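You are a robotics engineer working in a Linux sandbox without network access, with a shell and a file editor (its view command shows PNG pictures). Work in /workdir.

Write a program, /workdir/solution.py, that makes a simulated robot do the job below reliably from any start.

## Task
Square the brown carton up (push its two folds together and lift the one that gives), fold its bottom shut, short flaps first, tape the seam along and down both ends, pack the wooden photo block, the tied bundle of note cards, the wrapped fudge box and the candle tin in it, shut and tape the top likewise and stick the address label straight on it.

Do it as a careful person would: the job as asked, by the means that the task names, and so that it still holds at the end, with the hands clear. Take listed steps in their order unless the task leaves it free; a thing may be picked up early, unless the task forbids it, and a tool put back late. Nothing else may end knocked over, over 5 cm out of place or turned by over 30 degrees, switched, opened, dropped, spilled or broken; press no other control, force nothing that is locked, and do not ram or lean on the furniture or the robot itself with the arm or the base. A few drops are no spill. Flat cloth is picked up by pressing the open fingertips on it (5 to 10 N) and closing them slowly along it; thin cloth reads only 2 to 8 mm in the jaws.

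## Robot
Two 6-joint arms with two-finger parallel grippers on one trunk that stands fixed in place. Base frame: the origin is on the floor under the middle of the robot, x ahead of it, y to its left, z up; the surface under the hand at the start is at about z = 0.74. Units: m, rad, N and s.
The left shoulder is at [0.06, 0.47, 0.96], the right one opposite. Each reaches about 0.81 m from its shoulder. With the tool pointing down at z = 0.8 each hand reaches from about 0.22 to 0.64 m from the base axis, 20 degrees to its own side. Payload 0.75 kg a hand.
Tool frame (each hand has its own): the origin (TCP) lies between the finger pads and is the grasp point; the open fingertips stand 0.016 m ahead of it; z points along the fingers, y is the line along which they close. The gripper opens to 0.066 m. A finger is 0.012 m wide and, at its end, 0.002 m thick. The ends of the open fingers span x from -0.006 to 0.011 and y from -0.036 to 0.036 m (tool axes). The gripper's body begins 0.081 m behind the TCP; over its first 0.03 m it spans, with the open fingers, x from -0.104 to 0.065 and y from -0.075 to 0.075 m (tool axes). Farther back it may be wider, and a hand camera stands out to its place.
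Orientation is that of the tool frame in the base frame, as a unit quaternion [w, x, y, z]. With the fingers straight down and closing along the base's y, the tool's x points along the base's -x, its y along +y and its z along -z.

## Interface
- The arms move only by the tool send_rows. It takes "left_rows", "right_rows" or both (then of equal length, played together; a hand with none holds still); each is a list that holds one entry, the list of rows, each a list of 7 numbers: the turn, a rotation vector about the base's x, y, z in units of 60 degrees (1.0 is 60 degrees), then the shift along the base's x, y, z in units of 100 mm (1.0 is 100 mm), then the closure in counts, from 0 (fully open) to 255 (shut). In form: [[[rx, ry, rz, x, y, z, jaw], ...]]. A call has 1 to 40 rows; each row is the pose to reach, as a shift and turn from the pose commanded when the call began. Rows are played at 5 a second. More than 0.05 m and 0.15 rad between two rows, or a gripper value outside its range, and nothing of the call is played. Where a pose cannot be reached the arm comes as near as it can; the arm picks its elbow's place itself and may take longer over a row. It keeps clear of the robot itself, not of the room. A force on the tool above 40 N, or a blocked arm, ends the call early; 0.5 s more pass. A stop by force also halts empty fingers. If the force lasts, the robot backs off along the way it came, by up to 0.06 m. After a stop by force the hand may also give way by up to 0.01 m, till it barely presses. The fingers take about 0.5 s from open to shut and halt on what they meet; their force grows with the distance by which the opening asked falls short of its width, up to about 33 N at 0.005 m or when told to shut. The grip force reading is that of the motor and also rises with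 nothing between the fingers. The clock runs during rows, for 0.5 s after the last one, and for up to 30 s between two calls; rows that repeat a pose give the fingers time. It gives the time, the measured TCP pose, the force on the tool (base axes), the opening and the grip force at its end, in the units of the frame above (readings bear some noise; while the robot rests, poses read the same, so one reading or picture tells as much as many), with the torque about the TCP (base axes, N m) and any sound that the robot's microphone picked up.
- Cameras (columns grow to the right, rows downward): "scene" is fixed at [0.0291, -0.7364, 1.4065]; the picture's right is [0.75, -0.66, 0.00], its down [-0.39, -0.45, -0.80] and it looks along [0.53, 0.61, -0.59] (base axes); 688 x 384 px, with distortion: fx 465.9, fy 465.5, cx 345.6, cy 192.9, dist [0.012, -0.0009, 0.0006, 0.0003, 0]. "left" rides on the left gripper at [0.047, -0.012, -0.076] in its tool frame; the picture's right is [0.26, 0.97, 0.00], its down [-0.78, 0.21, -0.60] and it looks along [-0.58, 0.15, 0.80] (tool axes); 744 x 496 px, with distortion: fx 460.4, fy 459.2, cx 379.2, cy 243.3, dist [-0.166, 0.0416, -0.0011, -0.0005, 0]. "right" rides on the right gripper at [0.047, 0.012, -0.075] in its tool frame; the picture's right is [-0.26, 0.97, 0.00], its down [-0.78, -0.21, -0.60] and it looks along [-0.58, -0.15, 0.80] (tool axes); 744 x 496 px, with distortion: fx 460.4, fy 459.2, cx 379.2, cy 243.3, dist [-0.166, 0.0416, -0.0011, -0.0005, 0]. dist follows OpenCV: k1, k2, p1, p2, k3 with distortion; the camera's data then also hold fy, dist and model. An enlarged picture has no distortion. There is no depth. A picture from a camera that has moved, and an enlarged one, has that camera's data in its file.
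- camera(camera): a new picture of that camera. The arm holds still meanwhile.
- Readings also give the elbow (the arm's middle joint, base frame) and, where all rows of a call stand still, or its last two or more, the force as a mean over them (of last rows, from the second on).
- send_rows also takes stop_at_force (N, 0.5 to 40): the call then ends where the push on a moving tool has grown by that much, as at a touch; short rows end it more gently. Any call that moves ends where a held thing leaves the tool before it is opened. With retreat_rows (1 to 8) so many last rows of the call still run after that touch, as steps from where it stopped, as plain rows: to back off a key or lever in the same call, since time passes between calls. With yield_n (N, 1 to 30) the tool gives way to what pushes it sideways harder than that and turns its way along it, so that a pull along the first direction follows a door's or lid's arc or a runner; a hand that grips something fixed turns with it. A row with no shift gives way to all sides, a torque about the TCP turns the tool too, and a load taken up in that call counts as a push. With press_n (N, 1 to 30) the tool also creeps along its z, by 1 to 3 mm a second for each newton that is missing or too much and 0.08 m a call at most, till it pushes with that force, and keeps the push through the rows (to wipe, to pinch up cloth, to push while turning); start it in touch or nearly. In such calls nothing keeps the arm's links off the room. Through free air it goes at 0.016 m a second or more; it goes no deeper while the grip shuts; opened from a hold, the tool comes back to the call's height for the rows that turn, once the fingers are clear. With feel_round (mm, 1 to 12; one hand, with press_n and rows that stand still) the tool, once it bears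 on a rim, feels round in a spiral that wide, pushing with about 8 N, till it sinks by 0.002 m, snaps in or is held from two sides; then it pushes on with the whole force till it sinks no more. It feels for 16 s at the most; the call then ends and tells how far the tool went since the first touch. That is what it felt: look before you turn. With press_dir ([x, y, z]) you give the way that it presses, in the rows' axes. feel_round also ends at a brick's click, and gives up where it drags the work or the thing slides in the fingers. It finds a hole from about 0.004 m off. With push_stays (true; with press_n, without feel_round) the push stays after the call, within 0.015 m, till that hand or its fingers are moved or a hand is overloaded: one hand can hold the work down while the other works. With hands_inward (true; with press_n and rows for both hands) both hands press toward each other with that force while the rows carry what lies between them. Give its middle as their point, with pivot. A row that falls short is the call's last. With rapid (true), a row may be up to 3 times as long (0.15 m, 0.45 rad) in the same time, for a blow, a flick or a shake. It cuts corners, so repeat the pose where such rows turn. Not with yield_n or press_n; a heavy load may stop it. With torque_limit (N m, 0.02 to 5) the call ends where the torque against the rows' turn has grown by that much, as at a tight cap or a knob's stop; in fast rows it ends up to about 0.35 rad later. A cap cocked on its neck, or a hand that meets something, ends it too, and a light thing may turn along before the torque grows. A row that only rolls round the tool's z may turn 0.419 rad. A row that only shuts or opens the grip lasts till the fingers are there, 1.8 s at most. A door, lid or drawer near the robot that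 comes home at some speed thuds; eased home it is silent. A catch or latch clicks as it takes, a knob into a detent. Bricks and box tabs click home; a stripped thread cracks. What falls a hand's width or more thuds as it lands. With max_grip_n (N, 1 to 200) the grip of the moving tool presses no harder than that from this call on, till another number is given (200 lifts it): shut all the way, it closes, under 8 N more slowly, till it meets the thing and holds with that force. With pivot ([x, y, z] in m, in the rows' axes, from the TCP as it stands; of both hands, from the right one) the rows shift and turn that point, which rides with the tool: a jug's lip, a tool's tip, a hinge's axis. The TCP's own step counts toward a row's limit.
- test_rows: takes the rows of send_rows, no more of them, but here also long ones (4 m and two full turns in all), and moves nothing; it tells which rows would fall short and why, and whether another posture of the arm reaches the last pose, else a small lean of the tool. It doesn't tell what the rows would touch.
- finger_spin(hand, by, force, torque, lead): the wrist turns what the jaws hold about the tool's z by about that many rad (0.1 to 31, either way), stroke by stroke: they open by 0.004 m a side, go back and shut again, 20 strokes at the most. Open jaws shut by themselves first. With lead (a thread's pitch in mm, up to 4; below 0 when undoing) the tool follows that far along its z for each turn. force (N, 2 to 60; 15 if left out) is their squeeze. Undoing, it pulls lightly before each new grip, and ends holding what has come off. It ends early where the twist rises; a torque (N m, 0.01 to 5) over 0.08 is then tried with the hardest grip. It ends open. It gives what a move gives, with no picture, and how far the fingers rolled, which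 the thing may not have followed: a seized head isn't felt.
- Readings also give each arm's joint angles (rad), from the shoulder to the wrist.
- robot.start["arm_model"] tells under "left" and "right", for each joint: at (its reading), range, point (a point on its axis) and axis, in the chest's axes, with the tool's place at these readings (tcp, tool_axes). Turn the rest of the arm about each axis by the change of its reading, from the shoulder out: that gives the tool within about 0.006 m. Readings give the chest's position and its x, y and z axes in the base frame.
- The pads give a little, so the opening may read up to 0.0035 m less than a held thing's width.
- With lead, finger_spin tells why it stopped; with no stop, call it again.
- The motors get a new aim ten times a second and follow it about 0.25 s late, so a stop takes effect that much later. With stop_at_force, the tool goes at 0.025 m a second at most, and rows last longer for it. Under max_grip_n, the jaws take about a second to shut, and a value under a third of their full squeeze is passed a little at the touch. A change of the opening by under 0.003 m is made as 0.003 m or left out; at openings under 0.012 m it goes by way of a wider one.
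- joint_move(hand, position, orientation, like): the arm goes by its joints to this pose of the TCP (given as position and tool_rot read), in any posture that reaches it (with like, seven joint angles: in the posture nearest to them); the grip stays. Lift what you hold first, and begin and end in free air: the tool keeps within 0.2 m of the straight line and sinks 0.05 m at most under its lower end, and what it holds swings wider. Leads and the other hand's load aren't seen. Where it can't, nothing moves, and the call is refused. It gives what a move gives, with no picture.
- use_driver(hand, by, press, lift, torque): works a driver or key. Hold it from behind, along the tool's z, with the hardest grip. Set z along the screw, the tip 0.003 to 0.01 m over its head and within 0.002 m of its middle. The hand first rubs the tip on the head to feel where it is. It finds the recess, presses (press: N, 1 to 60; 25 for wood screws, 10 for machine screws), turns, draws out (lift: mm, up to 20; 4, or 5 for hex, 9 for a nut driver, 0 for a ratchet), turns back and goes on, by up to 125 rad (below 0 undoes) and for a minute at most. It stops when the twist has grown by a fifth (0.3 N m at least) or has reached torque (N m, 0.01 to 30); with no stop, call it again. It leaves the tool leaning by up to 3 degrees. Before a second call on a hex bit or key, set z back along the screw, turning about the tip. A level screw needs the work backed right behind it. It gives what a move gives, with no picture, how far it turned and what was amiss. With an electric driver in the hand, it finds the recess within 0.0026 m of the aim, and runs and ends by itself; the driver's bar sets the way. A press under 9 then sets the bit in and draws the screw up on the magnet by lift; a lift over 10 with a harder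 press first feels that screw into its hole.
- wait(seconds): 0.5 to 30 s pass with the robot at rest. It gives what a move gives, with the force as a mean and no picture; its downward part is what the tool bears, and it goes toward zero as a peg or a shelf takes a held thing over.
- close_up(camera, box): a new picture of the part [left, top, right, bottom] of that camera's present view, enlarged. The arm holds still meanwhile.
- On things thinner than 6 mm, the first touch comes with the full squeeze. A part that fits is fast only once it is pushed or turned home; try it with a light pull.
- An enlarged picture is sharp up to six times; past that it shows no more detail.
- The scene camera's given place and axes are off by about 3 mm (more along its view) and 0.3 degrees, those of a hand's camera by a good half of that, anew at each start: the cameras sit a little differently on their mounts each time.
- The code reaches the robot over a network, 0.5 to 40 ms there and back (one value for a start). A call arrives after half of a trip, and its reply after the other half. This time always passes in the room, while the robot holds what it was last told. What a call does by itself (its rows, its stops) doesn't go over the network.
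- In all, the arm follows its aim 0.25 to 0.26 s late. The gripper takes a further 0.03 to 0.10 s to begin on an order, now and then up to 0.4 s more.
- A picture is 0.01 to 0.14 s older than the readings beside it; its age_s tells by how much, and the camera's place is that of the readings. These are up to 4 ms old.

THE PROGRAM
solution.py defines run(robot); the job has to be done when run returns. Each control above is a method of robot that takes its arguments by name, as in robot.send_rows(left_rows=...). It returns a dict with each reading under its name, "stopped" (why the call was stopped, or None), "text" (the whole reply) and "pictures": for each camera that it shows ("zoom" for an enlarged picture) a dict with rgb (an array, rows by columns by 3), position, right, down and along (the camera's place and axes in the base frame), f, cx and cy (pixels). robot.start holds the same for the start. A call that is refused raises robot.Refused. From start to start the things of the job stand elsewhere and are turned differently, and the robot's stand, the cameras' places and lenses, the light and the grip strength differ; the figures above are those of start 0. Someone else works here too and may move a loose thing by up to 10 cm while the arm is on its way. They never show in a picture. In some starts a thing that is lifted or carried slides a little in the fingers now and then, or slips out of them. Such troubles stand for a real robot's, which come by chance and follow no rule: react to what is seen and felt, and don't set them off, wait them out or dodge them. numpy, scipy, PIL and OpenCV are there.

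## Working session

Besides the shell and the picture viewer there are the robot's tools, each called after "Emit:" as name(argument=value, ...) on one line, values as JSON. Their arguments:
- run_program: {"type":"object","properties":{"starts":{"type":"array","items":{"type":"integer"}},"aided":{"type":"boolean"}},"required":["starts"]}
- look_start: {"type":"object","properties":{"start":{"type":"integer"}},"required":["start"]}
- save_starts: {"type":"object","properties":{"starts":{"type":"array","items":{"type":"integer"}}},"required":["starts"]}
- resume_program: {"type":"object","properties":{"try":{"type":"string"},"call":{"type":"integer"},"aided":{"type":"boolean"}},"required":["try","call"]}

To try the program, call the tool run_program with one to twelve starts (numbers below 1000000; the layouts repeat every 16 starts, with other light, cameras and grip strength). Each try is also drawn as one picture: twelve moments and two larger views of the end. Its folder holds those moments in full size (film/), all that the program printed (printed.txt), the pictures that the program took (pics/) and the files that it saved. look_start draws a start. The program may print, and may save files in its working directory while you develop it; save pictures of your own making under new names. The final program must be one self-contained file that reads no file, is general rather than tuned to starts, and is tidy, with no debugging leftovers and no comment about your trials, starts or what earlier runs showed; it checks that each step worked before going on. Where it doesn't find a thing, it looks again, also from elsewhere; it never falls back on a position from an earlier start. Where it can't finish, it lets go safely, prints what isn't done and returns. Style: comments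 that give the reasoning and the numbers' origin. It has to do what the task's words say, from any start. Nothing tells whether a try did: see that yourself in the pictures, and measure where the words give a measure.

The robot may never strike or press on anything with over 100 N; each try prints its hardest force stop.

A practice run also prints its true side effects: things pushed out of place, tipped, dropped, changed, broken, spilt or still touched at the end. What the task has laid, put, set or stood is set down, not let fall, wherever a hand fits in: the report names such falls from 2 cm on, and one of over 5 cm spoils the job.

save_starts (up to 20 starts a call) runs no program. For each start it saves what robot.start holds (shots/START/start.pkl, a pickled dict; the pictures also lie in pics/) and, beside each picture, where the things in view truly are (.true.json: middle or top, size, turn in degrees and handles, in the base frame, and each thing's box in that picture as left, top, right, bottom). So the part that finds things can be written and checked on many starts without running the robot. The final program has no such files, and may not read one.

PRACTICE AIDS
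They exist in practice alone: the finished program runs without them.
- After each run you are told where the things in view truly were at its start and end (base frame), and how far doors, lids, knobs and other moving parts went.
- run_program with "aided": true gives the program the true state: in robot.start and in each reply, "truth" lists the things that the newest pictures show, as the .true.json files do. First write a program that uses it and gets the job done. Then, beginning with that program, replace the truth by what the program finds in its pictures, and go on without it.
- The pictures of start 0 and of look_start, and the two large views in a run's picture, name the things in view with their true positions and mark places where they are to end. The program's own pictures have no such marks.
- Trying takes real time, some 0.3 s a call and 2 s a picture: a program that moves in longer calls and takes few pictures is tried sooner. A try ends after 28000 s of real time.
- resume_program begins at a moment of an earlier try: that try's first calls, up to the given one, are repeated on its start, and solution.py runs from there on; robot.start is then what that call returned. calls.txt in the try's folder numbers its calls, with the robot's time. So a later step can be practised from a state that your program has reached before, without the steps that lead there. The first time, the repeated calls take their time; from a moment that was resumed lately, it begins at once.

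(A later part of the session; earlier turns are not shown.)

Emit:
run_program(starts=[90,91,92,93,94,95,96,97,98,99,100,101], aided=true)

```text
start 90: the program ran to its end; ended at 2317 s after 947 calls; force stops 0; side effects: none; picture: runs/103_start90/film.png
truly, at the start (base frame, m): brown carton middle [0.454, -0.179, 0.742], turned -71.0 degrees; wooden photo block middle [0.366, 0.084, 0.752], turned -50.0 degrees; brown carton inside top [0.414, -0.192, 0.813], turned -71.0 degrees; tied bundle of note cards middle [0.479, 0.007, 0.75], turned 180.0 degrees; wrapped fudge box middle [0.521, 0.182, 0.757], turned -101.0 degrees; candle tin middle [0.409, 0.186, 0.757], turned -26.0 degrees; address label middle [0.589, 0.02, 0.815], turned -68.0 degrees; brown carton left bottom flap middle [0.369, -0.176, 0.748], turned to 0.0 degrees (shut 90.0, open 0.0); brown carton front bottom flap middle [0.375, -0.205, 0.742], turned to 0.0 degrees (shut 90.0, open 0.0); brown carton left wall middle [0.445, -0.15, 0.748], turned to 2.0 degrees (shut 90.0, open 0.0); brown carton back bottom flap middle [0.419, -0.338, 0.751], turned to 0.0 degrees (shut 90.0, open 0.0); brown carton back wall middle [0.499, -0.311, 0.751], turned to 178.0 degrees (shut 90.0, open 0.0); brown carton right bottom flap middle [0.433, -0.365, 0.744], turned to -0.0 degrees (shut 90.0, open 0.0); brown carton left top flap middle [0.52, -0.125, 0.748], turned to 0.0 degrees (shut 90.0, open 0.0); brown carton front top flap middle [0.534, -0.152, 0.742], turned to 0.0 degrees (shut 90.0, open 0.0); brown carton right wall middle [0.508, -0.34, 0.744], turned to 2.0 degrees (shut 90.0, open 0.0)
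truly, at the end (base frame, m): brown carton middle [0.433, -0.215, 0.79], turned -50.0 degrees; tied bundle of note cards middle [0.427, -0.313, 0.757], turned 129.0 degrees; wrapped fudge box middle [0.404, -0.241, 0.76], turned 129.0 degrees; address label middle [0.373, -0.26, 0.84], turned -143.0 degrees; brown carton back top flap middle [0.352, -0.287, 0.838], turned to 90.2 degrees (shut 90.0, open 0.0); red tape gun middle [0.484, -0.577, 0.769], turned 9.0 degrees; brown carton right top flap middle [0.42, -0.314, 0.834], turned to 90.0 degrees (shut 90.0, open 0.0); brown carton back wall middle [0.324, -0.31, 0.79], turned to 91.4 degrees (shut 90.0, open 0.0); brown carton right wall middle [0.444, -0.341, 0.79], turned to 88.6 degrees (shut 90.0, open 0.0); brown carton front top flap middle [0.405, -0.238, 0.838], turned to 90.3 degrees (shut 90.0, open 0.0); brown carton left top flap middle [0.337, -0.211, 0.834], turned to 90.0 degrees (shut 90.0, open 0.0); brown carton back bottom flap middle [0.352, -0.287, 0.742], turned to 90.0 degrees (shut 90.0, open 0.0)
truly, parts that move: brown carton left bottom flap turns from 90 (shut) to 0 (open) degrees: 0 at the start, 0 to 147.9 on the way, 89.7 at the end; brown carton front bottom flap turns from 90 (shut) to 0 (open) degrees: 0 at the start, 0 to 90.3 on the way, 90 at the end; brown carton left wall turns from 90 (shut) to 0 (open) degrees: 2 at the start, 2 to 133.2 on the way, 88.6 at the end; brown carton back bottom flap turns from 90 (shut) to 0 (open) degrees: 0 at the start, 0 to 90.3 on the way, 90 at the end; brown carton back wall turns from 90 (shut) to 0 (open) degrees: 178 at the start, 46.8 to 178 on the way, 91.4 at the end; brown carton right bottom flap turns from 90 (shut) to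 0 (open) degrees: -0 at the start, -1 to 149.2 on the way, 89.7 at the end; brown carton left top flap turns from 90 (shut) to 0 (open) degrees: 0 at the start, 0 to 147 on the way, 90 at the end; brown carton front top flap turns from 90 (shut) to 0 (open) degrees: 0 at the start, -106.5 to 90.3 on the way, 90.3 at the end

start 91: the program ran to its end; ended at 1970 s after 825 calls; force stops 0; side effects: none; picture: runs/103_start91/film.png
truly, at the start (base frame, m): brown carton middle [0.48, -0.063, 0.742], turned -69.0 degrees; wooden photo block middle [0.357, 0.183, 0.752], turned -88.0 degrees; brown carton inside top [0.441, -0.078, 0.813], turned -69.0 degrees; tied bundle of note cards middle [0.498, 0.123, 0.75], turned -100.0 degrees; wrapped fudge box middle [0.344, 0.267, 0.757], turned 54.0 degrees; candle tin middle [0.491, 0.306, 0.757], turned -110.0 degrees; address label middle [0.602, 0.214, 0.815], turned -98.0 degrees; brown carton left bottom flap middle [0.395, -0.064, 0.748], turned to 0.0 degrees (shut 90.0, open 0.0); brown carton front bottom flap middle [0.402, -0.093, 0.742], turned to 0.0 degrees (shut 90.0, open 0.0); brown carton left wall middle [0.469, -0.035, 0.748], turned to 2.0 degrees (shut 90.0, open 0.0); brown carton back bottom flap middle [0.452, -0.224, 0.751], turned to 0.0 degrees (shut 90.0, open 0.0); brown carton back wall middle [0.53, -0.194, 0.751], turned to 178.0 degrees (shut 90.0, open 0.0); brown carton left top flap middle [0.544, -0.007, 0.748], turned to 0.0 degrees (shut 90.0, open 0.0); brown carton front top flap middle [0.559, -0.034, 0.742], turned to 0.0 degrees (shut 90.0, open 0.0); label feeder middle [0.628, 0.21, 0.777], turned -98.0 degrees; brown carton back top flap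 middle [0.608, -0.164, 0.751], turned to 0.0 degrees (shut 90.0, open 0.0)
truly, at the end (base frame, m): brown carton middle [0.428, 0.028, 0.79], turned -46.0 degrees; tied bundle of note cards middle [0.423, -0.068, 0.757], turned -48.0 degrees; address label middle [0.374, -0.018, 0.84], turned -137.0 degrees; brown carton left top flap middle [0.332, 0.025, 0.834], turned to 90.0 degrees (shut 90.0, open 0.0); brown carton left wall middle [0.306, 0.05, 0.79], turned to 88.9 degrees (shut 90.0, open 0.0); red tape gun middle [0.503, -0.392, 0.769], turned 14.0 degrees
truly, parts that move: brown carton left bottom flap turns from 90 (shut) to 0 (open) degrees: 0 at the start, 0 to 148.6 on the way, 89.7 at the end; brown carton front bottom flap turns from 90 (shut) to 0 (open) degrees: 0 at the start, 0 to 90.4 on the way, 90 at the end; brown carton left wall turns from 90 (shut) to 0 (open) degrees: 2 at the start, 2 to 130.2 on the way, 88.9 at the end; brown carton back bottom flap turns from 90 (shut) to 0 (open) degrees: 0 at the start, 0 to 90.3 on the way, 90 at the end; brown carton back wall turns from 90 (shut) to 0 (open) degrees: 178 at the start, 49.8 to 178 on the way, 91.1 at the end; brown carton left top flap turns from 90 (shut) to 0 (open) degrees: 0 at the start, 0 to 148.7 on the way, 90 at the end; brown carton front top flap turns from 90 (shut) to 0 (open) degrees: 0 at the start, -108 to 90.4 on the way, 90.3 at the end; brown carton back top flap turns from 90 (shut) to 0 (open) degrees: 0 at the start, -105.1 to 90.4 on the way, 90.2 at the end

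start 92: the program ran to its end; ended at 2130 s after 869 calls; force stops 0; side effects: none; picture: runs/103_start92/film.png
truly, at the start (base frame, m): brown carton middle [0.434, -0.226, 0.742], turned -107.0 degrees; wooden photo block middle [0.323, 0.01, 0.752], turned -93.0 degrees; brown carton inside top [0.394, -0.214, 0.813], turned -107.0 degrees; tied bundle of note cards middle [0.292, -0.101, 0.75], turned 173.0 degrees; wrapped fudge box middle [0.458, -0.004, 0.757], turned -145.0 degrees; candle tin middle [0.374, 0.105, 0.757], turned -63.0 degrees; address label middle [0.592, 0.036, 0.815], turned -67.0 degrees; brown carton back wall middle [0.394, -0.36, 0.751], turned to 178.0 degrees (shut 90.0, open 0.0); brown carton back bottom flap middle [0.314, -0.336, 0.751], turned to 0.0 degrees (shut 90.0, open 0.0); brown carton front bottom flap middle [0.354, -0.202, 0.742], turned to 0.0 degrees (shut 90.0, open 0.0); brown carton left bottom flap middle [0.366, -0.174, 0.748], turned to 0.0 degrees (shut 90.0, open 0.0); brown carton left wall middle [0.443, -0.197, 0.748], turned to 2.0 degrees (shut 90.0, open 0.0); brown carton right bottom flap middle [0.309, -0.366, 0.744], turned to -0.0 degrees (shut 90.0, open 0.0); brown carton right wall middle [0.385, -0.389, 0.744], turned to 2.0 degrees (shut 90.0, open 0.0); brown carton left top flap middle [0.519, -0.22, 0.748], turned to 0.0 degrees (shut 90.0, open 0.0); brown carton back top flap middle [0.474, -0.384, 0.751], turned to 0.0 degrees (shut 90.0, open 0.0)
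truly, at the end (base frame, m): brown carton middle [0.381, -0.175, 0.79], turned -50.0 degrees; wrapped fudge box middle [0.349, -0.203, 0.76], turned 130.0 degrees; address label middle [0.318, -0.225, 0.84], turned -152.0 degrees; brown carton left top flap middle [0.285, -0.172, 0.834], turned to 90.0 degrees (shut 90.0, open 0.0); brown carton back top flap middle [0.301, -0.248, 0.838], turned to 90.2 degrees (shut 90.0, open 0.0); brown carton front top flap middle [0.353, -0.198, 0.838], turned to 90.3 degrees (shut 90.0, open 0.0); brown carton left wall middle [0.261, -0.145, 0.79], turned to 88.4 degrees (shut 90.0, open 0.0); brown carton right top flap middle [0.369, -0.274, 0.834], turned to 90.0 degrees (shut 90.0, open 0.0); brown carton back wall middle [0.273, -0.271, 0.79], turned to 91.6 degrees (shut 90.0, open 0.0); brown carton right wall middle [0.392, -0.301, 0.79], turned to 88.4 degrees (shut 90.0, open 0.0)
truly, parts that move: brown carton back wall turns from 90 (shut) to 0 (open) degrees: 178 at the start, 47.3 to 178 on the way, 91.6 at the end; brown carton back bottom flap turns from 90 (shut) to 0 (open) degrees: 0 at the start, 0 to 90.3 on the way, 90 at the end; brown carton front bottom flap turns from 90 (shut) to 0 (open) degrees: 0 at the start, 0 to 90.4 on the way, 90 at the end; brown carton left bottom flap turns from 90 (shut) to 0 (open) degrees: 0 at the start, 0 to 148.6 on the way, 89.7 at the end; brown carton left wall turns from 90 (shut) to 0 (open) degrees: 2 at the start, 2 to 132.7 on the way, 88.4 at the end; brown carton right bottom flap turns from 90 (shut) to 0 (open) degrees: -0 at the start, -2.3 to 148.1 on the way, 89.7 at the end; brown carton right wall turns from 90 (shut) to 0 (open) degrees: 2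 at the start, 2 to 132.7 on the way, 88.4 at the end; brown carton left top flap turns from 90 (shut) to 0 (open) degrees: 0 at the start, 0 to 148.2 on the way, 90 at the end

start 93: the program ran to its end; ended at 2198 s after 869 calls; force stops 0; side effects: none; picture: runs/103_start93/film.png
truly, at the start (base frame, m): brown carton middle [0.378, -0.13, 0.742], turned -62.0 degrees; wooden photo block middle [0.374, 0.085, 0.752], turned -7.0 degrees; brown carton inside top [0.341, -0.15, 0.813], turned -62.0 degrees; tied bundle of note cards middle [0.479, 0.071, 0.75], turned 118.0 degrees; wrapped fudge box middle [0.353, 0.208, 0.757], turned 23.0 degrees; candle tin middle [0.479, 0.173, 0.757], turned 14.0 degrees; address label middle [0.578, 0.067, 0.815], turned -92.0 degrees; brown carton back bottom flap middle [0.369, -0.293, 0.751], turned to 0.0 degrees (shut 90.0, open 0.0); brown carton back wall middle [0.443, -0.254, 0.751], turned to 178.0 degrees (shut 90.0, open 0.0); brown carton front bottom flap middle [0.304, -0.17, 0.742], turned to 0.0 degrees (shut 90.0, open 0.0); brown carton left bottom flap middle [0.293, -0.141, 0.748], turned to 0.0 degrees (shut 90.0, open 0.0); brown carton right bottom flap middle [0.387, -0.318, 0.744], turned to -0.0 degrees (shut 90.0, open 0.0); brown carton left wall middle [0.364, -0.104, 0.748], turned to 2.0 degrees (shut 90.0, open 0.0); brown carton right wall middle [0.457, -0.281, 0.744], turned to 2.0 degrees (shut 90.0, open 0.0); brown carton back top flap middle [0.517, -0.215, 0.751], turned to 0.0 degrees (shut 90.0, open 0.0); brown carton front top flap middle [0.452, -0.091, 0.742], turned to 0.0 degrees (shut 90.0, open 0.0)
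truly, at the end (base frame, m): brown carton middle [0.4, -0.168, 0.79], turned -86.0 degrees; tied bundle of note cards middle [0.336, -0.249, 0.757], turned 95.0 degrees; address label middle [0.326, -0.174, 0.84], turned -176.0 degrees; red tape gun middle [0.464, -0.492, 0.769], turned 8.0 degrees; brown carton right wall middle [0.336, -0.277, 0.79], turned to 88.5 degrees (shut 90.0, open 0.0); brown carton right top flap middle [0.333, -0.241, 0.834], turned to 89.9 degrees (shut 90.0, open 0.0); cardboard base middle [0.377, -0.875, 0.745], turned 84.0 degrees
truly, parts that move: brown carton back bottom flap turns from 90 (shut) to 0 (open) degrees: 0 at the start, 0 to 90.3 on the way, 90 at the end; brown carton back wall turns from 90 (shut) to 0 (open) degrees: 178 at the start, 48.9 to 178 on the way, 91.5 at the end; brown carton front bottom flap turns from 90 (shut) to 0 (open) degrees: 0 at the start, 0 to 90.3 on the way, 90 at the end; brown carton left bottom flap turns from 90 (shut) to 0 (open) degrees: 0 at the start, 0 to 148.2 on the way, 89.7 at the end; brown carton right bottom flap turns from 90 (shut) to 0 (open) degrees: -0 at the start, -1 to 148.7 on the way, 89.7 at the end; brown carton left wall turns from 90 (shut) to 0 (open) degrees: 2 at the start, 2 to 131.1 on the way, 88.5 at the end; brown carton right wall turns from 90 (shut) to 0 (open) degrees: 2 at the start, 2 to 93.2 on the way, 88.5 at the end; brown carton back top flap turns from 90 (shut) to 0 (open) degrees: 0 at the start, -104.2 to 90.4 on the way, 90.2 at the end

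start 94: the program ran to its end; ended at 2211 s after 876 calls; force stops 0; side effects: none; picture: runs/103_start94/film.png
truly, at the start (base frame, m): brown carton middle [0.456, -0.062, 0.742], turned -79.0 degrees; wooden photo block middle [0.321, 0.079, 0.752], turned 146.0 degrees; brown carton inside top [0.415, -0.07, 0.813], turned -79.0 degrees; tied bundle of note cards middle [0.445, 0.092, 0.75], turned -95.0 degrees; wrapped fudge box middle [0.304, 0.262, 0.757], turned 26.0 degrees; candle tin middle [0.409, 0.22, 0.757], turned -83.0 degrees; address label middle [0.572, 0.182, 0.815], turned -53.0 degrees; brown carton left bottom flap middle [0.372, -0.047, 0.748], turned to 0.0 degrees (shut 90.0, open 0.0); label feeder middle [0.593, 0.198, 0.777], turned -53.0 degrees; brown carton front bottom flap middle [0.374, -0.078, 0.742], turned to 0.0 degrees (shut 90.0, open 0.0); brown carton left wall middle [0.451, -0.033, 0.748], turned to 2.0 degrees (shut 90.0, open 0.0); brown carton back bottom flap middle [0.4, -0.215, 0.751], turned to 0.0 degrees (shut 90.0, open 0.0); brown carton left top flap middle [0.529, -0.018, 0.748], turned to 0.0 degrees (shut 90.0, open 0.0); brown carton right bottom flap middle [0.409, -0.244, 0.744], turned to -0.0 degrees (shut 90.0, open 0.0); brown carton back wall middle [0.482, -0.2, 0.751], turned to 178.0 degrees (shut 90.0, open 0.0); brown carton front top flap middle [0.539, -0.047, 0.742], turned to 0.0 degrees (shut 90.0, open 0.0)
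truly, at the end (base frame, m): brown carton middle [0.401, -0.174, 0.79], turned -86.0 degrees; address label middle [0.327, -0.174, 0.84], turned -178.0 degrees; red tape gun middle [0.448, -0.474, 0.769], turned 11.0 degrees; brown carton right wall middle [0.336, -0.28, 0.79], turned to 90.1 degrees (shut 90.0, open 0.0); brown carton right top flap middle [0.334, -0.245, 0.834], turned to 90.0 degrees (shut 90.0, open 0.0); cardboard base middle [0.491, -0.781, 0.745], turned 58.0 degrees
truly, parts that move: brown carton left bottom flap turns from 90 (shut) to 0 (open) degrees: 0 at the start, 0 to 147.9 on the way, 89.7 at the end; brown carton front bottom flap turns from 90 (shut) to 0 (open) degrees: 0 at the start, 0 to 90.3 on the way, 90 at the end; brown carton left wall turns from 90 (shut) to 0 (open) degrees: 2 at the start, 2 to 131.8 on the way, 90.1 at the end; brown carton back bottom flap turns from 90 (shut) to 0 (open) degrees: 0 at the start, 0 to 90.3 on the way, 90 at the end; brown carton left top flap turns from 90 (shut) to 0 (open) degrees: 0 at the start, 0 to 148.3 on the way, 90 at the end; brown carton right bottom flap turns from 90 (shut) to 0 (open) degrees: -0 at the start, -0.8 to 148.9 on the way, 89.7 at the end; brown carton back wall turns from 90 (shut) to 0 (open) degrees: 178 at the start, 48.2 to 178 on the way, 89.9 at the end; brown carton front top flap turns from 90 (shut) to 0 (open) degrees: 0 at the start, -106.4 to 90.3 on the way, 90.3 at the end

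start 95: the program ran to its end; ended at 2189 s after 873 calls; force stops 0; side effects: none; picture: runs/103_start95/film.png
truly, at the start (base frame, m): brown carton middle [0.412, -0.117, 0.742], turned -108.0 degrees; wooden photo block middle [0.334, 0.068, 0.752], turned -99.0 degrees; brown carton inside top [0.372, -0.103, 0.813], turned -108.0 degrees; tied bundle of note cards middle [0.471, 0.064, 0.75], turned -57.0 degrees; wrapped fudge box middle [0.403, 0.172, 0.757], turned 76.0 degrees; candle tin middle [0.489, 0.232, 0.757], turned 77.0 degrees; address label middle [0.593, 0.147, 0.815], turned -115.0 degrees; brown carton left bottom flap middle [0.345, -0.063, 0.748], turned to 0.0 degrees (shut 90.0, open 0.0); brown carton front bottom flap middle [0.332, -0.09, 0.742], turned to 0.0 degrees (shut 90.0, open 0.0); brown carton back bottom flap middle [0.288, -0.223, 0.751], turned to 0.0 degrees (shut 90.0, open 0.0); brown carton left wall middle [0.421, -0.088, 0.748], turned to 2.0 degrees (shut 90.0, open 0.0); brown carton back wall middle [0.368, -0.249, 0.751], turned to 178.0 degrees (shut 90.0, open 0.0); brown carton left top flap middle [0.497, -0.113, 0.748], turned to 0.0 degrees (shut 90.0, open 0.0); brown carton front top flap middle [0.491, -0.143, 0.742], turned to 0.0 degrees (shut 90.0, open 0.0); brown carton back top flap middle [0.448, -0.276, 0.751], turned to 0.0 degrees (shut 90.0, open 0.0); label feeder middle [0.616, 0.136, 0.777], turned -115.0 degrees
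truly, at the end (base frame, m): brown carton middle [0.43, -0.038, 0.79], turned -47.0 degrees; address label middle [0.376, -0.084, 0.84], turned -139.0 degrees; red tape gun middle [0.471, -0.481, 0.769], turned 0.0 degrees; cardboard base middle [0.317, -0.806, 0.745], turned 56.0 degrees
truly, parts that move: brown carton left bottom flap turns from 90 (shut) to 0 (open) degrees: 0 at the start, 0 to 148.9 on the way, 89.7 at the end; brown carton front bottom flap turns from 90 (shut) to 0 (open) degrees: 0 at the start, 0 to 90.3 on the way, 90 at the end; brown carton back bottom flap turns from 90 (shut) to 0 (open) degrees: 0 at the start, 0 to 90.4 on the way, 90 at the end; brown carton left wall turns from 90 (shut) to 0 (open) degrees: 2 at the start, 2 to 130.2 on the way, 87.9 at the end; brown carton back wall turns from 90 (shut) to 0 (open) degrees: 178 at the start, 49.8 to 178 on the way, 92.1 at the end; brown carton left top flap turns from 90 (shut) to 0 (open) degrees: 0 at the start, 0 to 148 on the way, 90 at the end; brown carton front top flap turns from 90 (shut) to 0 (open) degrees: 0 at the start, -108.7 to 90.3 on the way, 90.3 at the end; brown carton back top flap turns from 90 (shut) to 0 (open) degrees: 0 at the start, -105.2 to 90.4 on the way, 90.1 at the end

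start 96: the program ran to its end; ended at 1613 s after 468 calls; force stops 0; side effects: none; picture: runs/103_start96/film.png
truly, at the start (base frame, m): brown carton middle [0.433, -0.187, 0.742], turned -98.0 degrees; wooden photo block middle [0.381, 0.142, 0.752], turned -179.0 degrees; brown carton inside top [0.391, -0.181, 0.813], turned -98.0 degrees; tied bundle of note cards middle [0.4, 0.016, 0.75], turned -112.0 degrees; wrapped fudge box middle [0.485, 0.18, 0.757], turned 86.0 degrees; candle tin middle [0.301, -0.026, 0.757], turned -81.0 degrees; address label middle [0.538, 0.02, 0.815], turned -74.0 degrees; label feeder middle [0.563, 0.027, 0.777], turned -74.0 degrees; brown carton left bottom flap middle [0.358, -0.146, 0.748], turned to 0.0 degrees (shut 90.0, open 0.0); brown carton front bottom flap middle [0.35, -0.175, 0.742], turned to 0.0 degrees (shut 90.0, open 0.0); brown carton left wall middle [0.437, -0.157, 0.748], turned to 2.0 degrees (shut 90.0, open 0.0); brown carton back bottom flap middle [0.33, -0.314, 0.751], turned to 0.0 degrees (shut 90.0, open 0.0); brown carton right bottom flap middle [0.329, -0.344, 0.744], turned to -0.0 degrees (shut 90.0, open 0.0); brown carton back wall middle [0.413, -0.326, 0.751], turned to 178.0 degrees (shut 90.0, open 0.0); brown carton left top flap middle [0.516, -0.169, 0.748], turned to 0.0 degrees (shut 90.0, open 0.0); brown carton right wall middle [0.408, -0.356, 0.744], turned to 2.0 degrees (shut 90.0, open 0.0)
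truly, at the end (base frame, m): brown carton middle [0.301, -0.144, 0.859], turned -48.0 degrees; wooden photo block middle [0.381, 0.142, 0.752], turned -179.0 degrees; wrapped fudge box middle [0.485, 0.18, 0.757], turned 86.0 degrees; candle tin middle [0.58, 0.217, 0.757], turned 54.0 degrees; address label middle [0.538, 0.02, 0.815], turned -74.0 degrees; brown carton right bottom flap middle [0.401, -0.146, 0.903], turned to 90.0 degrees (shut 90.0, open 0.0); brown carton front bottom flap middle [0.328, -0.12, 0.907], turned to 90.1 degrees (shut 90.0, open 0.0); brown carton right wall middle [0.424, -0.173, 0.859], turned to 88.2 degrees (shut 90.0, open 0.0); brown carton back bottom flap middle [0.384, -0.075, 0.907], turned to 90.3 degrees (shut 90.0, open 0.0); brown carton left bottom flap middle [0.311, -0.049, 0.903], turned to 90.0 degrees (shut 90.0, open 0.0); brown carton right top flap middle [0.423, -0.173, 0.779], turned to 1.4 degrees (shut 90.0, open 0.0); brown carton back wall middle [0.411, -0.051, 0.859], turned to 91.8 degrees (shut 90.0, open 0.0); brown carton front top flap middle [0.301, -0.143, 0.775], turned to 0.8 degrees (shut 90.0, open 0.0); red tape gun middle [0.547, -0.381, 0.789], turned 115.0 degrees; brown carton left wall middle [0.288, -0.021, 0.859], turned to 88.2 degrees (shut 90.0, open 0.0); brown carton back top flap middle [0.411, -0.051, 0.775], turned to -0.1 degrees (shut 90.0, open 0.0)
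truly, parts that move: brown carton left bottom flap turns from 90 (shut) to 0 (open) degrees: 0 at the start, 0 to 148.3 on the way, 90 at the end; brown carton front bottom flap turns from 90 (shut) to 0 (open) degrees: 0 at the start, 0 to 90.3 on the way, 90.1 at the end; brown carton left wall turns from 90 (shut) to 0 (open) degrees: 2 at the start, 2 to 132.1 on the way, 88.2 at the end; brown carton back bottom flap turns from 90 (shut) to 0 (open) degrees: 0 at the start, 0 to 90.3 on the way, 90.3 at the end; brown carton right bottom flap turns from 90 (shut) to 0 (open) degrees: -0 at the start, -0.3 to 148.4 on the way, 90 at the end; brown carton back wall turns from 90 (shut) to 0 (open) degrees: 178 at the start, 47.9 to 178 on the way, 91.8 at the end; brown carton left top flap turns from 90 (shut) to 0 (open) degrees: 0 at the start, 0 to 0 on the way, 0 at the end; brown carton right wall turns from 90 (shut) to 0 (open) degrees: 2 at the start, 2 to 94.4 on the way, 88.2 at the end

start 97: the program ran to its end; ended at 2181 s after 888 calls; force stops 0; side effects: none; picture: runs/103_start97/film.png
truly, at the start (base frame, m): brown carton middle [0.437, -0.074, 0.742], turned -117.0 degrees; wooden photo block middle [0.345, 0.162, 0.752], turned 94.0 degrees; brown carton inside top [0.4, -0.054, 0.813], turned -117.0 degrees; tied bundle of note cards middle [0.431, 0.298, 0.75], turned 155.0 degrees; wrapped fudge box middle [0.306, 0.262, 0.757], turned 103.0 degrees; candle tin middle [0.455, 0.133, 0.757], turned -135.0 degrees; address label middle [0.566, 0.226, 0.815], turned -75.0 degrees; brown carton back bottom flap middle [0.299, -0.16, 0.751], turned to 0.0 degrees (shut 90.0, open 0.0); brown carton back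 wall middle [0.374, -0.198, 0.751], turned to 178.0 degrees (shut 90.0, open 0.0); brown carton right bottom flap middle [0.289, -0.189, 0.744], turned to -0.0 degrees (shut 90.0, open 0.0); brown carton front bottom flap middle [0.362, -0.036, 0.742], turned to 0.0 degrees (shut 90.0, open 0.0); brown carton left bottom flap middle [0.379, -0.011, 0.748], turned to 0.0 degrees (shut 90.0, open 0.0); label feeder middle [0.591, 0.233, 0.777], turned -75.0 degrees; brown carton left wall middle [0.451, -0.047, 0.748], turned to 2.0 degrees (shut 90.0, open 0.0); brown carton back top flap middle [0.449, -0.236, 0.751], turned to 0.0 degrees (shut 90.0, open 0.0); brown carton front top flap middle [0.512, -0.111, 0.742], turned to 0.0 degrees (shut 90.0, open 0.0)
truly, at the end (base frame, m): brown carton middle [0.401, -0.087, 0.79], turned -85.0 degrees; address label middle [0.326, -0.096, 0.84], turned -175.0 degrees; red tape gun middle [0.452, -0.407, 0.769], turned -7.0 degrees; cardboard base middle [0.483, -0.749, 0.745], turned 121.0 degrees
truly, parts that move: brown carton back bottom flap turns from 90 (shut) to 0 (open) degrees: 0 at the start, 0 to 90.3 on the way, 90 at the end; brown carton back wall turns from 90 (shut) to 0 (open) degrees: 178 at the start, 50.8 to 178 on the way, 91.5 at the end; brown carton right bottom flap turns from 90 (shut) to 0 (open) degrees: -0 at the start, -0.7 to 147.9 on the way, 89.7 at the end; brown carton front bottom flap turns from 90 (shut) to 0 (open) degrees: 0 at the start, 0 to 90.4 on the way, 90 at the end; brown carton left bottom flap turns from 90 (shut) to 0 (open) degrees: 0 at the start, 0 to 148.2 on the way, 89.7 at the end; brown carton left wall turns from 90 (shut) to 0 (open) degrees: 2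 at the start, 2 to 129.2 on the way, 88.5 at the end; brown carton back top flap turns from 90 (shut) to 0 (open) degrees: 0 at the start, -105.6 to 90.3 on the way, 90.2 at the end; brown carton front top flap turns from 90 (shut) to 0 (open) degrees: 0 at the start, -106.4 to 90.4 on the way, 90.3 at the end

start 98: the program ran to its end; ended at 2129 s after 858 calls; force stops 0; side effects: none; picture: runs/103_start98/film.png
truly, at the start (base frame, m): brown carton middle [0.482, -0.1, 0.742], turned -77.0 degrees; wooden photo block middle [0.345, 0.037, 0.752], turned -90.0 degrees; brown carton inside top [0.441, -0.109, 0.813], turned -77.0 degrees; tied bundle of note cards middle [0.474, 0.098, 0.75], turned -127.0 degrees; wrapped fudge box middle [0.37, 0.159, 0.757], turned -38.0 degrees; candle tin middle [0.493, 0.222, 0.757], turned 71.0 degrees; address label middle [0.643, 0.127, 0.815], turned -69.0 degrees; brown carton left bottom flap middle [0.397, -0.089, 0.748], turned to 0.0 degrees (shut 90.0, open 0.0); brown carton front bottom flap middle [0.4, -0.119, 0.742], turned to 0.0 degrees (shut 90.0, open 0.0); brown carton back bottom flap middle [0.432, -0.255, 0.751], turned to 0.0 degrees (shut 90.0, open 0.0); brown carton left wall middle [0.475, -0.07, 0.748], turned to 2.0 degrees (shut 90.0, open 0.0); brown carton right bottom flap middle [0.443, -0.284, 0.744], turned to -0.0 degrees (shut 90.0, open 0.0); brown carton back wall middle [0.514, -0.236, 0.751], turned to 178.0 degrees (shut 90.0, open 0.0); brown carton left top flap middle [0.553, -0.052, 0.748], turned to 0.0 degrees (shut 90.0, open 0.0); brown carton right wall middle [0.521, -0.266, 0.744], turned to 2.0 degrees (shut 90.0, open 0.0); brown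 carton front top flap middle [0.564, -0.081, 0.742], turned to 0.0 degrees (shut 90.0, open 0.0)
truly, at the end (base frame, m): brown carton middle [0.452, -0.179, 0.79], turned -91.0 degrees; address label middle [0.379, -0.177, 0.84], turned 178.0 degrees; red tape gun middle [0.497, -0.488, 0.769], turned 21.0 degrees; brown carton right wall middle [0.378, -0.28, 0.79], turned to 88.9 degrees (shut 90.0, open 0.0); brown carton right top flap middle [0.378, -0.245, 0.834], turned to 90.0 degrees (shut 90.0, open 0.0); cardboard base middle [0.378, -0.861, 0.745], turned 80.0 degrees
truly, parts that move: brown carton left bottom flap turns from 90 (shut) to 0 (open) degrees: 0 at the start, 0 to 148.2 on the way, 89.7 at the end; brown carton front bottom flap turns from 90 (shut) to 0 (open) degrees: 0 at the start, 0 to 90.3 on the way, 90 at the end; brown carton back bottom flap turns from 90 (shut) to 0 (open) degrees: 0 at the start, 0 to 90.3 on the way, 90 at the end; brown carton left wall turns from 90 (shut) to 0 (open) degrees: 2 at the start, 2 to 130.5 on the way, 88.9 at the end; brown carton right bottom flap turns from 90 (shut) to 0 (open) degrees: -0 at the start, -0 to 148.1 on the way, 89.7 at the end; brown carton back wall turns from 90 (shut) to 0 (open) degrees: 178 at the start, 49.5 to 178 on the way, 91.1 at the end; brown carton left top flap turns from 90 (shut) to 0 (open) degrees: 0 at the start, 0 to 148.4 on the way, 90 at the end; brown carton right wall turns from 90 (shut) to 0 (open) degrees: 2 at the start, 2 to 92.7 on the way, 88.9 at the end

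start 99: the program ran to its end; ended at 2144 s after 876 calls; force stops 0; side effects: none; picture: runs/103_start99/film.png
truly, at the start (base frame, m): brown carton middle [0.33, -0.244, 0.742], turned -85.0 degrees; wooden photo block middle [0.36, -0.028, 0.752], turned -15.0 degrees; brown carton inside top [0.288, -0.248, 0.813], turned -85.0 degrees; tied bundle of note cards middle [0.475, -0.039, 0.75], turned -48.0 degrees; wrapped fudge box middle [0.324, 0.067, 0.757], turned 96.0 degrees; candle tin middle [0.424, 0.082, 0.757], turned 16.0 degrees; address label middle [0.578, -0.054, 0.815], turned -99.0 degrees; brown carton back top flap middle [0.425, -0.377, 0.751], turned to 0.0 degrees (shut 90.0, open 0.0); brown carton back wall middle [0.342, -0.384, 0.751], turned to 178.0 degrees (shut 90.0, open 0.0); brown carton back bottom flap middle [0.258, -0.391, 0.751], turned to 0.0 degrees (shut 90.0, open 0.0); brown carton front top flap middle [0.413, -0.237, 0.742], turned to 0.0 degrees (shut 90.0, open 0.0); brown carton left top flap middle [0.407, -0.208, 0.748], turned to 0.0 degrees (shut 90.0, open 0.0); brown carton left wall middle [0.327, -0.214, 0.748], turned to 2.0 degrees (shut 90.0, open 0.0); brown carton front bottom flap middle [0.246, -0.251, 0.742], turned to 0.0 degrees (shut 90.0, open 0.0); brown carton left bottom flap middle [0.248, -0.221, 0.748], turned to 0.0 degrees (shut 90.0, open 0.0); carton leaflet middle [0.722, -0.365, 0.873], turned -91.0 degrees
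truly, at the end (base frame, m): brown carton middle [0.397, -0.231, 0.79], turned -69.0 degrees; address label middle [0.331, -0.257, 0.84], turned -161.0 degrees; brown carton right top flap middle [0.353, -0.32, 0.834], turned to 90.0 degrees (shut 90.0, open 0.0); brown carton right wall middle [0.367, -0.354, 0.79], turned to 88.7 degrees (shut 90.0, open 0.0); brown carton back top flap middle [0.297, -0.273, 0.838], turned to 90.2 degrees (shut 90.0, open 0.0); brown carton back wall middle [0.264, -0.286, 0.79], turned to 91.3 degrees (shut 90.0, open 0.0); brown carton front top flap middle [0.364, -0.244, 0.838], turned to 90.3 degrees (shut 90.0, open 0.0); red tape gun middle [0.518, -0.707, 0.769], turned -1.0 degrees; brown carton left top flap middle [0.307, -0.196, 0.834], turned to 90.0 degrees (shut 90.0, open 0.0)
truly, parts that move: brown carton back top flap turns from 90 (shut) to 0 (open) degrees: 0 at the start, -105.4 to 90.4 on the way, 90.2 at the end; brown carton back wall turns from 90 (shut) to 0 (open) degrees: 178 at the start, 47.4 to 178 on the way, 91.3 at the end; brown carton back bottom flap turns from 90 (shut) to 0 (open) degrees: 0 at the start, 0 to 90.3 on the way, 90 at the end; brown carton front top flap turns from 90 (shut) to 0 (open) degrees: 0 at the start, -107.5 to 90.3 on the way, 90.3 at the end; brown carton left top flap turns from 90 (shut) to 0 (open) degrees: 0 at the start, 0 to 147.7 on the way, 90 at the end; brown carton left wall turns from 90 (shut) to 0 (open) degrees: 2 at the start, 2 to 132.6 on the way, 88.7 at the end; brown carton front bottom flap turns from 90 (shut) to 0 (open) degrees: 0 at the start, 0 to 90.3 on the way, 90 at the end; brown carton left bottom flap turns from 90 (shut) to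 0 (open) degrees: 0 at the start, 0 to 148 on the way, 89.7 at the end

start 100: the program ran to its end; ended at 2212 s after 857 calls; force stops 0; side effects: none; picture: runs/103_start100/film.png
truly, at the start (base frame, m): brown carton middle [0.428, -0.221, 0.742], turned -71.0 degrees; wooden photo block middle [0.412, 0.171, 0.752], turned -85.0 degrees; brown carton inside top [0.388, -0.234, 0.813], turned -71.0 degrees; tied bundle of note cards middle [0.368, -0.044, 0.75], turned 19.0 degrees; wrapped fudge box middle [0.339, 0.067, 0.757], turned -98.0 degrees; candle tin middle [0.306, 0.181, 0.757], turned 35.0 degrees; address label middle [0.572, 0.096, 0.815], turned -78.0 degrees; brown carton left wall middle [0.418, -0.192, 0.748], turned to 2.0 degrees (shut 90.0, open 0.0); brown carton left bottom flap middle [0.342, -0.218, 0.748], turned to 0.0 degrees (shut 90.0, open 0.0); brown carton front bottom flap middle [0.348, -0.247, 0.742], turned to 0.0 degrees (shut 90.0, open 0.0); brown carton left top flap middle [0.494, -0.167, 0.748], turned to 0.0 degrees (shut 90.0, open 0.0); brown carton front top flap middle [0.507, -0.194, 0.742], turned to 0.0 degrees (shut 90.0, open 0.0); brown carton back wall middle [0.472, -0.353, 0.751], turned to 178.0 degrees (shut 90.0, open 0.0); brown carton back bottom flap middle [0.393, -0.38, 0.751], turned to 0.0 degrees (shut 90.0, open 0.0); brown carton back top flap middle [0.552, -0.326, 0.751], turned to 0.0 degrees (shut 90.0, open 0.0); label feeder middle [0.597, 0.101, 0.777], turned -78.0 degrees
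truly, at the end (base frame, m): brown carton middle [0.405, -0.213, 0.79], turned -92.0 degrees; wooden photo block middle [0.341, -0.14, 0.759], turned -92.0 degrees; tied bundle of note cards middle [0.343, -0.284, 0.757], turned -87.0 degrees; wrapped fudge box middle [0.365, -0.214, 0.76], turned 88.0 degrees; address label middle [0.329, -0.208, 0.84], turned 176.0 degrees; brown carton right top flap middle [0.331, -0.278, 0.834], turned to 90.0 degrees (shut 90.0, open 0.0); brown carton right wall middle [0.33, -0.314, 0.79], turned to 88.9 degrees (shut 90.0, open 0.0); red tape gun middle [0.517, -0.609, 0.769], turned 5.0 degrees; brown carton back top flap middle [0.297, -0.212, 0.838], turned to 90.2 degrees (shut 90.0, open 0.0); cardboard base middle [0.374, -0.861, 0.745], turned 76.0 degrees; brown carton front top flap middle [0.37, -0.212, 0.838], turned to 90.3 degrees (shut 90.0, open 0.0)
truly, parts that move: brown carton left wall turns from 90 (shut) to 0 (open) degrees: 2 at the start, 2 to 132.1 on the way, 88.9 at the end; brown carton left bottom flap turns from 90 (shut) to 0 (open) degrees: 0 at the start, 0 to 148.3 on the way, 89.7 at the end; brown carton front bottom flap turns from 90 (shut) to 0 (open) degrees: 0 at the start, 0 to 90.3 on the way, 90 at the end; brown carton left top flap turns from 90 (shut) to 0 (open) degrees: 0 at the start, 0 to 148.4 on the way, 90 at the end; brown carton front top flap turns from 90 (shut) to 0 (open) degrees: 0 at the start, -108.6 to 90.3 on the way, 90.3 at the end; brown carton back wall turns from 90 (shut) to 0 (open) degrees: 178 at the start, 47.9 to 178 on the way, 91.1 at the end; brown carton back bottom flap turns from 90 (shut) to 0 (open) degrees: 0 at the start, 0 to 90.3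 on the way, 90 at the end; brown carton back top flap turns from 90 (shut) to 0 (open) degrees: 0 at the start, -104.4 to 90.3 on the way, 90.2 at the end

start 101: the program ran to its end; ended at 2062 s after 818 calls; force stops 0; side effects: none; picture: runs/103_start101/film.png
truly, at the start (base frame, m): brown carton middle [0.439, -0.12, 0.742], turned -111.0 degrees; wooden photo block middle [0.341, 0.11, 0.752], turned -27.0 degrees; brown carton inside top [0.4, -0.105, 0.813], turned -111.0 degrees; tied bundle of note cards middle [0.469, 0.076, 0.75], turned -93.0 degrees; wrapped fudge box middle [0.357, 0.246, 0.757], turned -118.0 degrees; candle tin middle [0.545, 0.282, 0.757], turned 92.0 degrees; address label middle [0.57, 0.135, 0.815], turned -103.0 degrees; brown carton back bottom flap middle [0.31, -0.22, 0.751], turned to 0.0 degrees (shut 90.0, open 0.0); brown carton front bottom flap middle [0.361, -0.09, 0.742], turned to 0.0 degrees (shut 90.0, open 0.0); brown carton left bottom flap middle [0.375, -0.063, 0.748], turned to 0.0 degrees (shut 90.0, open 0.0); brown carton right bottom flap middle [0.302, -0.249, 0.744], turned to -0.0 degrees (shut 90.0, open 0.0); brown carton back wall middle [0.388, -0.25, 0.751], turned to 178.0 degrees (shut 90.0, open 0.0); brown carton left wall middle [0.45, -0.092, 0.748], turned to 2.0 degrees (shut 90.0, open 0.0); brown carton right wall middle [0.377, -0.279, 0.744], turned to 2.0 degrees (shut 90.0, open 0.0); brown carton back top flap middle [0.466, -0.281, 0.751], turned to 0.0 degrees (shut 90.0, open 0.0); brown carton left top flap middle [0.524, -0.121, 0.748], turned to 0.0 degrees (shut 90.0, open 0.0)
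truly, at the end (base frame, m): brown carton middle [0.423, -0.04, 0.79], turned -46.0 degrees; address label middle [0.37, -0.089, 0.84], turned -138.0 degrees; cardboard base middle [0.271, -0.75, 0.745], turned 97.0 degrees; red tape gun middle [0.482, -0.487, 0.769], turned 4.0 degrees
truly, parts that move: brown carton back bottom flap turns from 90 (shut) to 0 (open) degrees: 0 at the start, 0 to 90.4 on the way, 90 at the end; brown carton front bottom flap turns from 90 (shut) to 0 (open) degrees: 0 at the start, 0 to 90.3 on the way, 90 at the end; brown carton left bottom flap turns from 90 (shut) to 0 (open) degrees: 0 at the start, 0 to 148.2 on the way, 89.7 at the end; brown carton right bottom flap turns from 90 (shut) to 0 (open) degrees: -0 at the start, -0.6 to 147.8 on the way, 89.7 at the end; brown carton back wall turns from 90 (shut) to 0 (open) degrees: 178 at the start, 48.9 to 178 on the way, 91.1 at the end; brown carton left wall turns from 90 (shut) to 0 (open) degrees: 2 at the start, 2 to 131.1 on the way, 88.9 at the end; brown carton right wall turns from 90 (shut) to 0 (open) degrees: 2 at the start, 2 to 131.1 on the way, 88.9 at the end; brown carton back top flap turns from 90 (shut) to 0 (open) degrees: 0 at the start, -104.8 to 90.4 on the way, 90.2 at the end
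```

```bash
cd /workdir; grep -E "RETRY|FAILED|END" runs/103_start*/out.txt | cut -c1-220
```

```text
runs/103_start100/out.txt:[115] RETRY: the note cards keeps moving
runs/103_start100/out.txt:[152] RETRY: the flat carton doesn't follow the fingers
runs/103_start100/out.txt:END
runs/103_start101/out.txt:[129] RETRY: the flat carton keeps moving
runs/103_start101/out.txt:END
runs/103_start90/out.txt:[124] RETRY: the fingers miss the note cards
runs/103_start90/out.txt:[164] RETRY: the flat carton keeps moving
runs/103_start90/out.txt:[483] RETRY: the fingers miss the photo block
runs/103_start90/out.txt:[615] RETRY: a move ended early: stopped in row 1 (left hand): the held thing left the tool; the commanded pose is now the measured one
runs/103_start90/out.txt:END
runs/103_start91/out.txt:END
runs/103_start92/out.txt:[100] RETRY: the photo block keeps moving
runs/103_start92/out.txt:[606] RETRY: the candle tin keeps moving
runs/103_start92/out.txt:[869] FAILED Failed('the label is 12 degrees askew') ['stick_label:2733']
runs/103_start93/out.txt:[146] RETRY: the flat carton keeps moving
runs/103_start93/out.txt:[565] RETRY: the fingers miss the fudge box
runs/103_start93/out.txt:END
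runs/103_start94/out.txt:[703] RETRY: the tape gun has slid in the fingers
runs/103_start94/out.txt:END
runs/103_start95/out.txt:[451] RETRY: the fingers miss the photo block
runs/103_start95/out.txt:END
runs/103_start96/out.txt:[257] RETRY: the tape doesn't take on the box's end
runs/103_start96/out.txt:[309] RETRY: the tape doesn't take on the box's end
runs/103_start96/out.txt:[387] RETRY: a move ended early: stopped in row 24 (right hand): the held thing left the tool; the commanded pose is now the measured one
runs/103_start96/out.txt:[419] RETRY: the tape isn't on the far end
runs/103_start96/out.txt:[433] RETRY: a move ended early: stopped in row 24 (right hand): the held thing left the tool; the commanded pose is now the measured one
runs/103_start96/out.txt:[468] FAILED Failed("the tape gun can't be found") ['tape_seam:2502', 'attempt:1522', 'tape_once:2489', 'fetch_gun:2362', 'seek:1437']
runs/103_start97/out.txt:[570] RETRY: a move ended early: stopped in row 2 (left hand): the held thing left the tool; the commanded pose is now the measured one
runs/103_start97/out.txt:END
runs/103_start98/out.txt:END
runs/103_start99/out.txt:END
```

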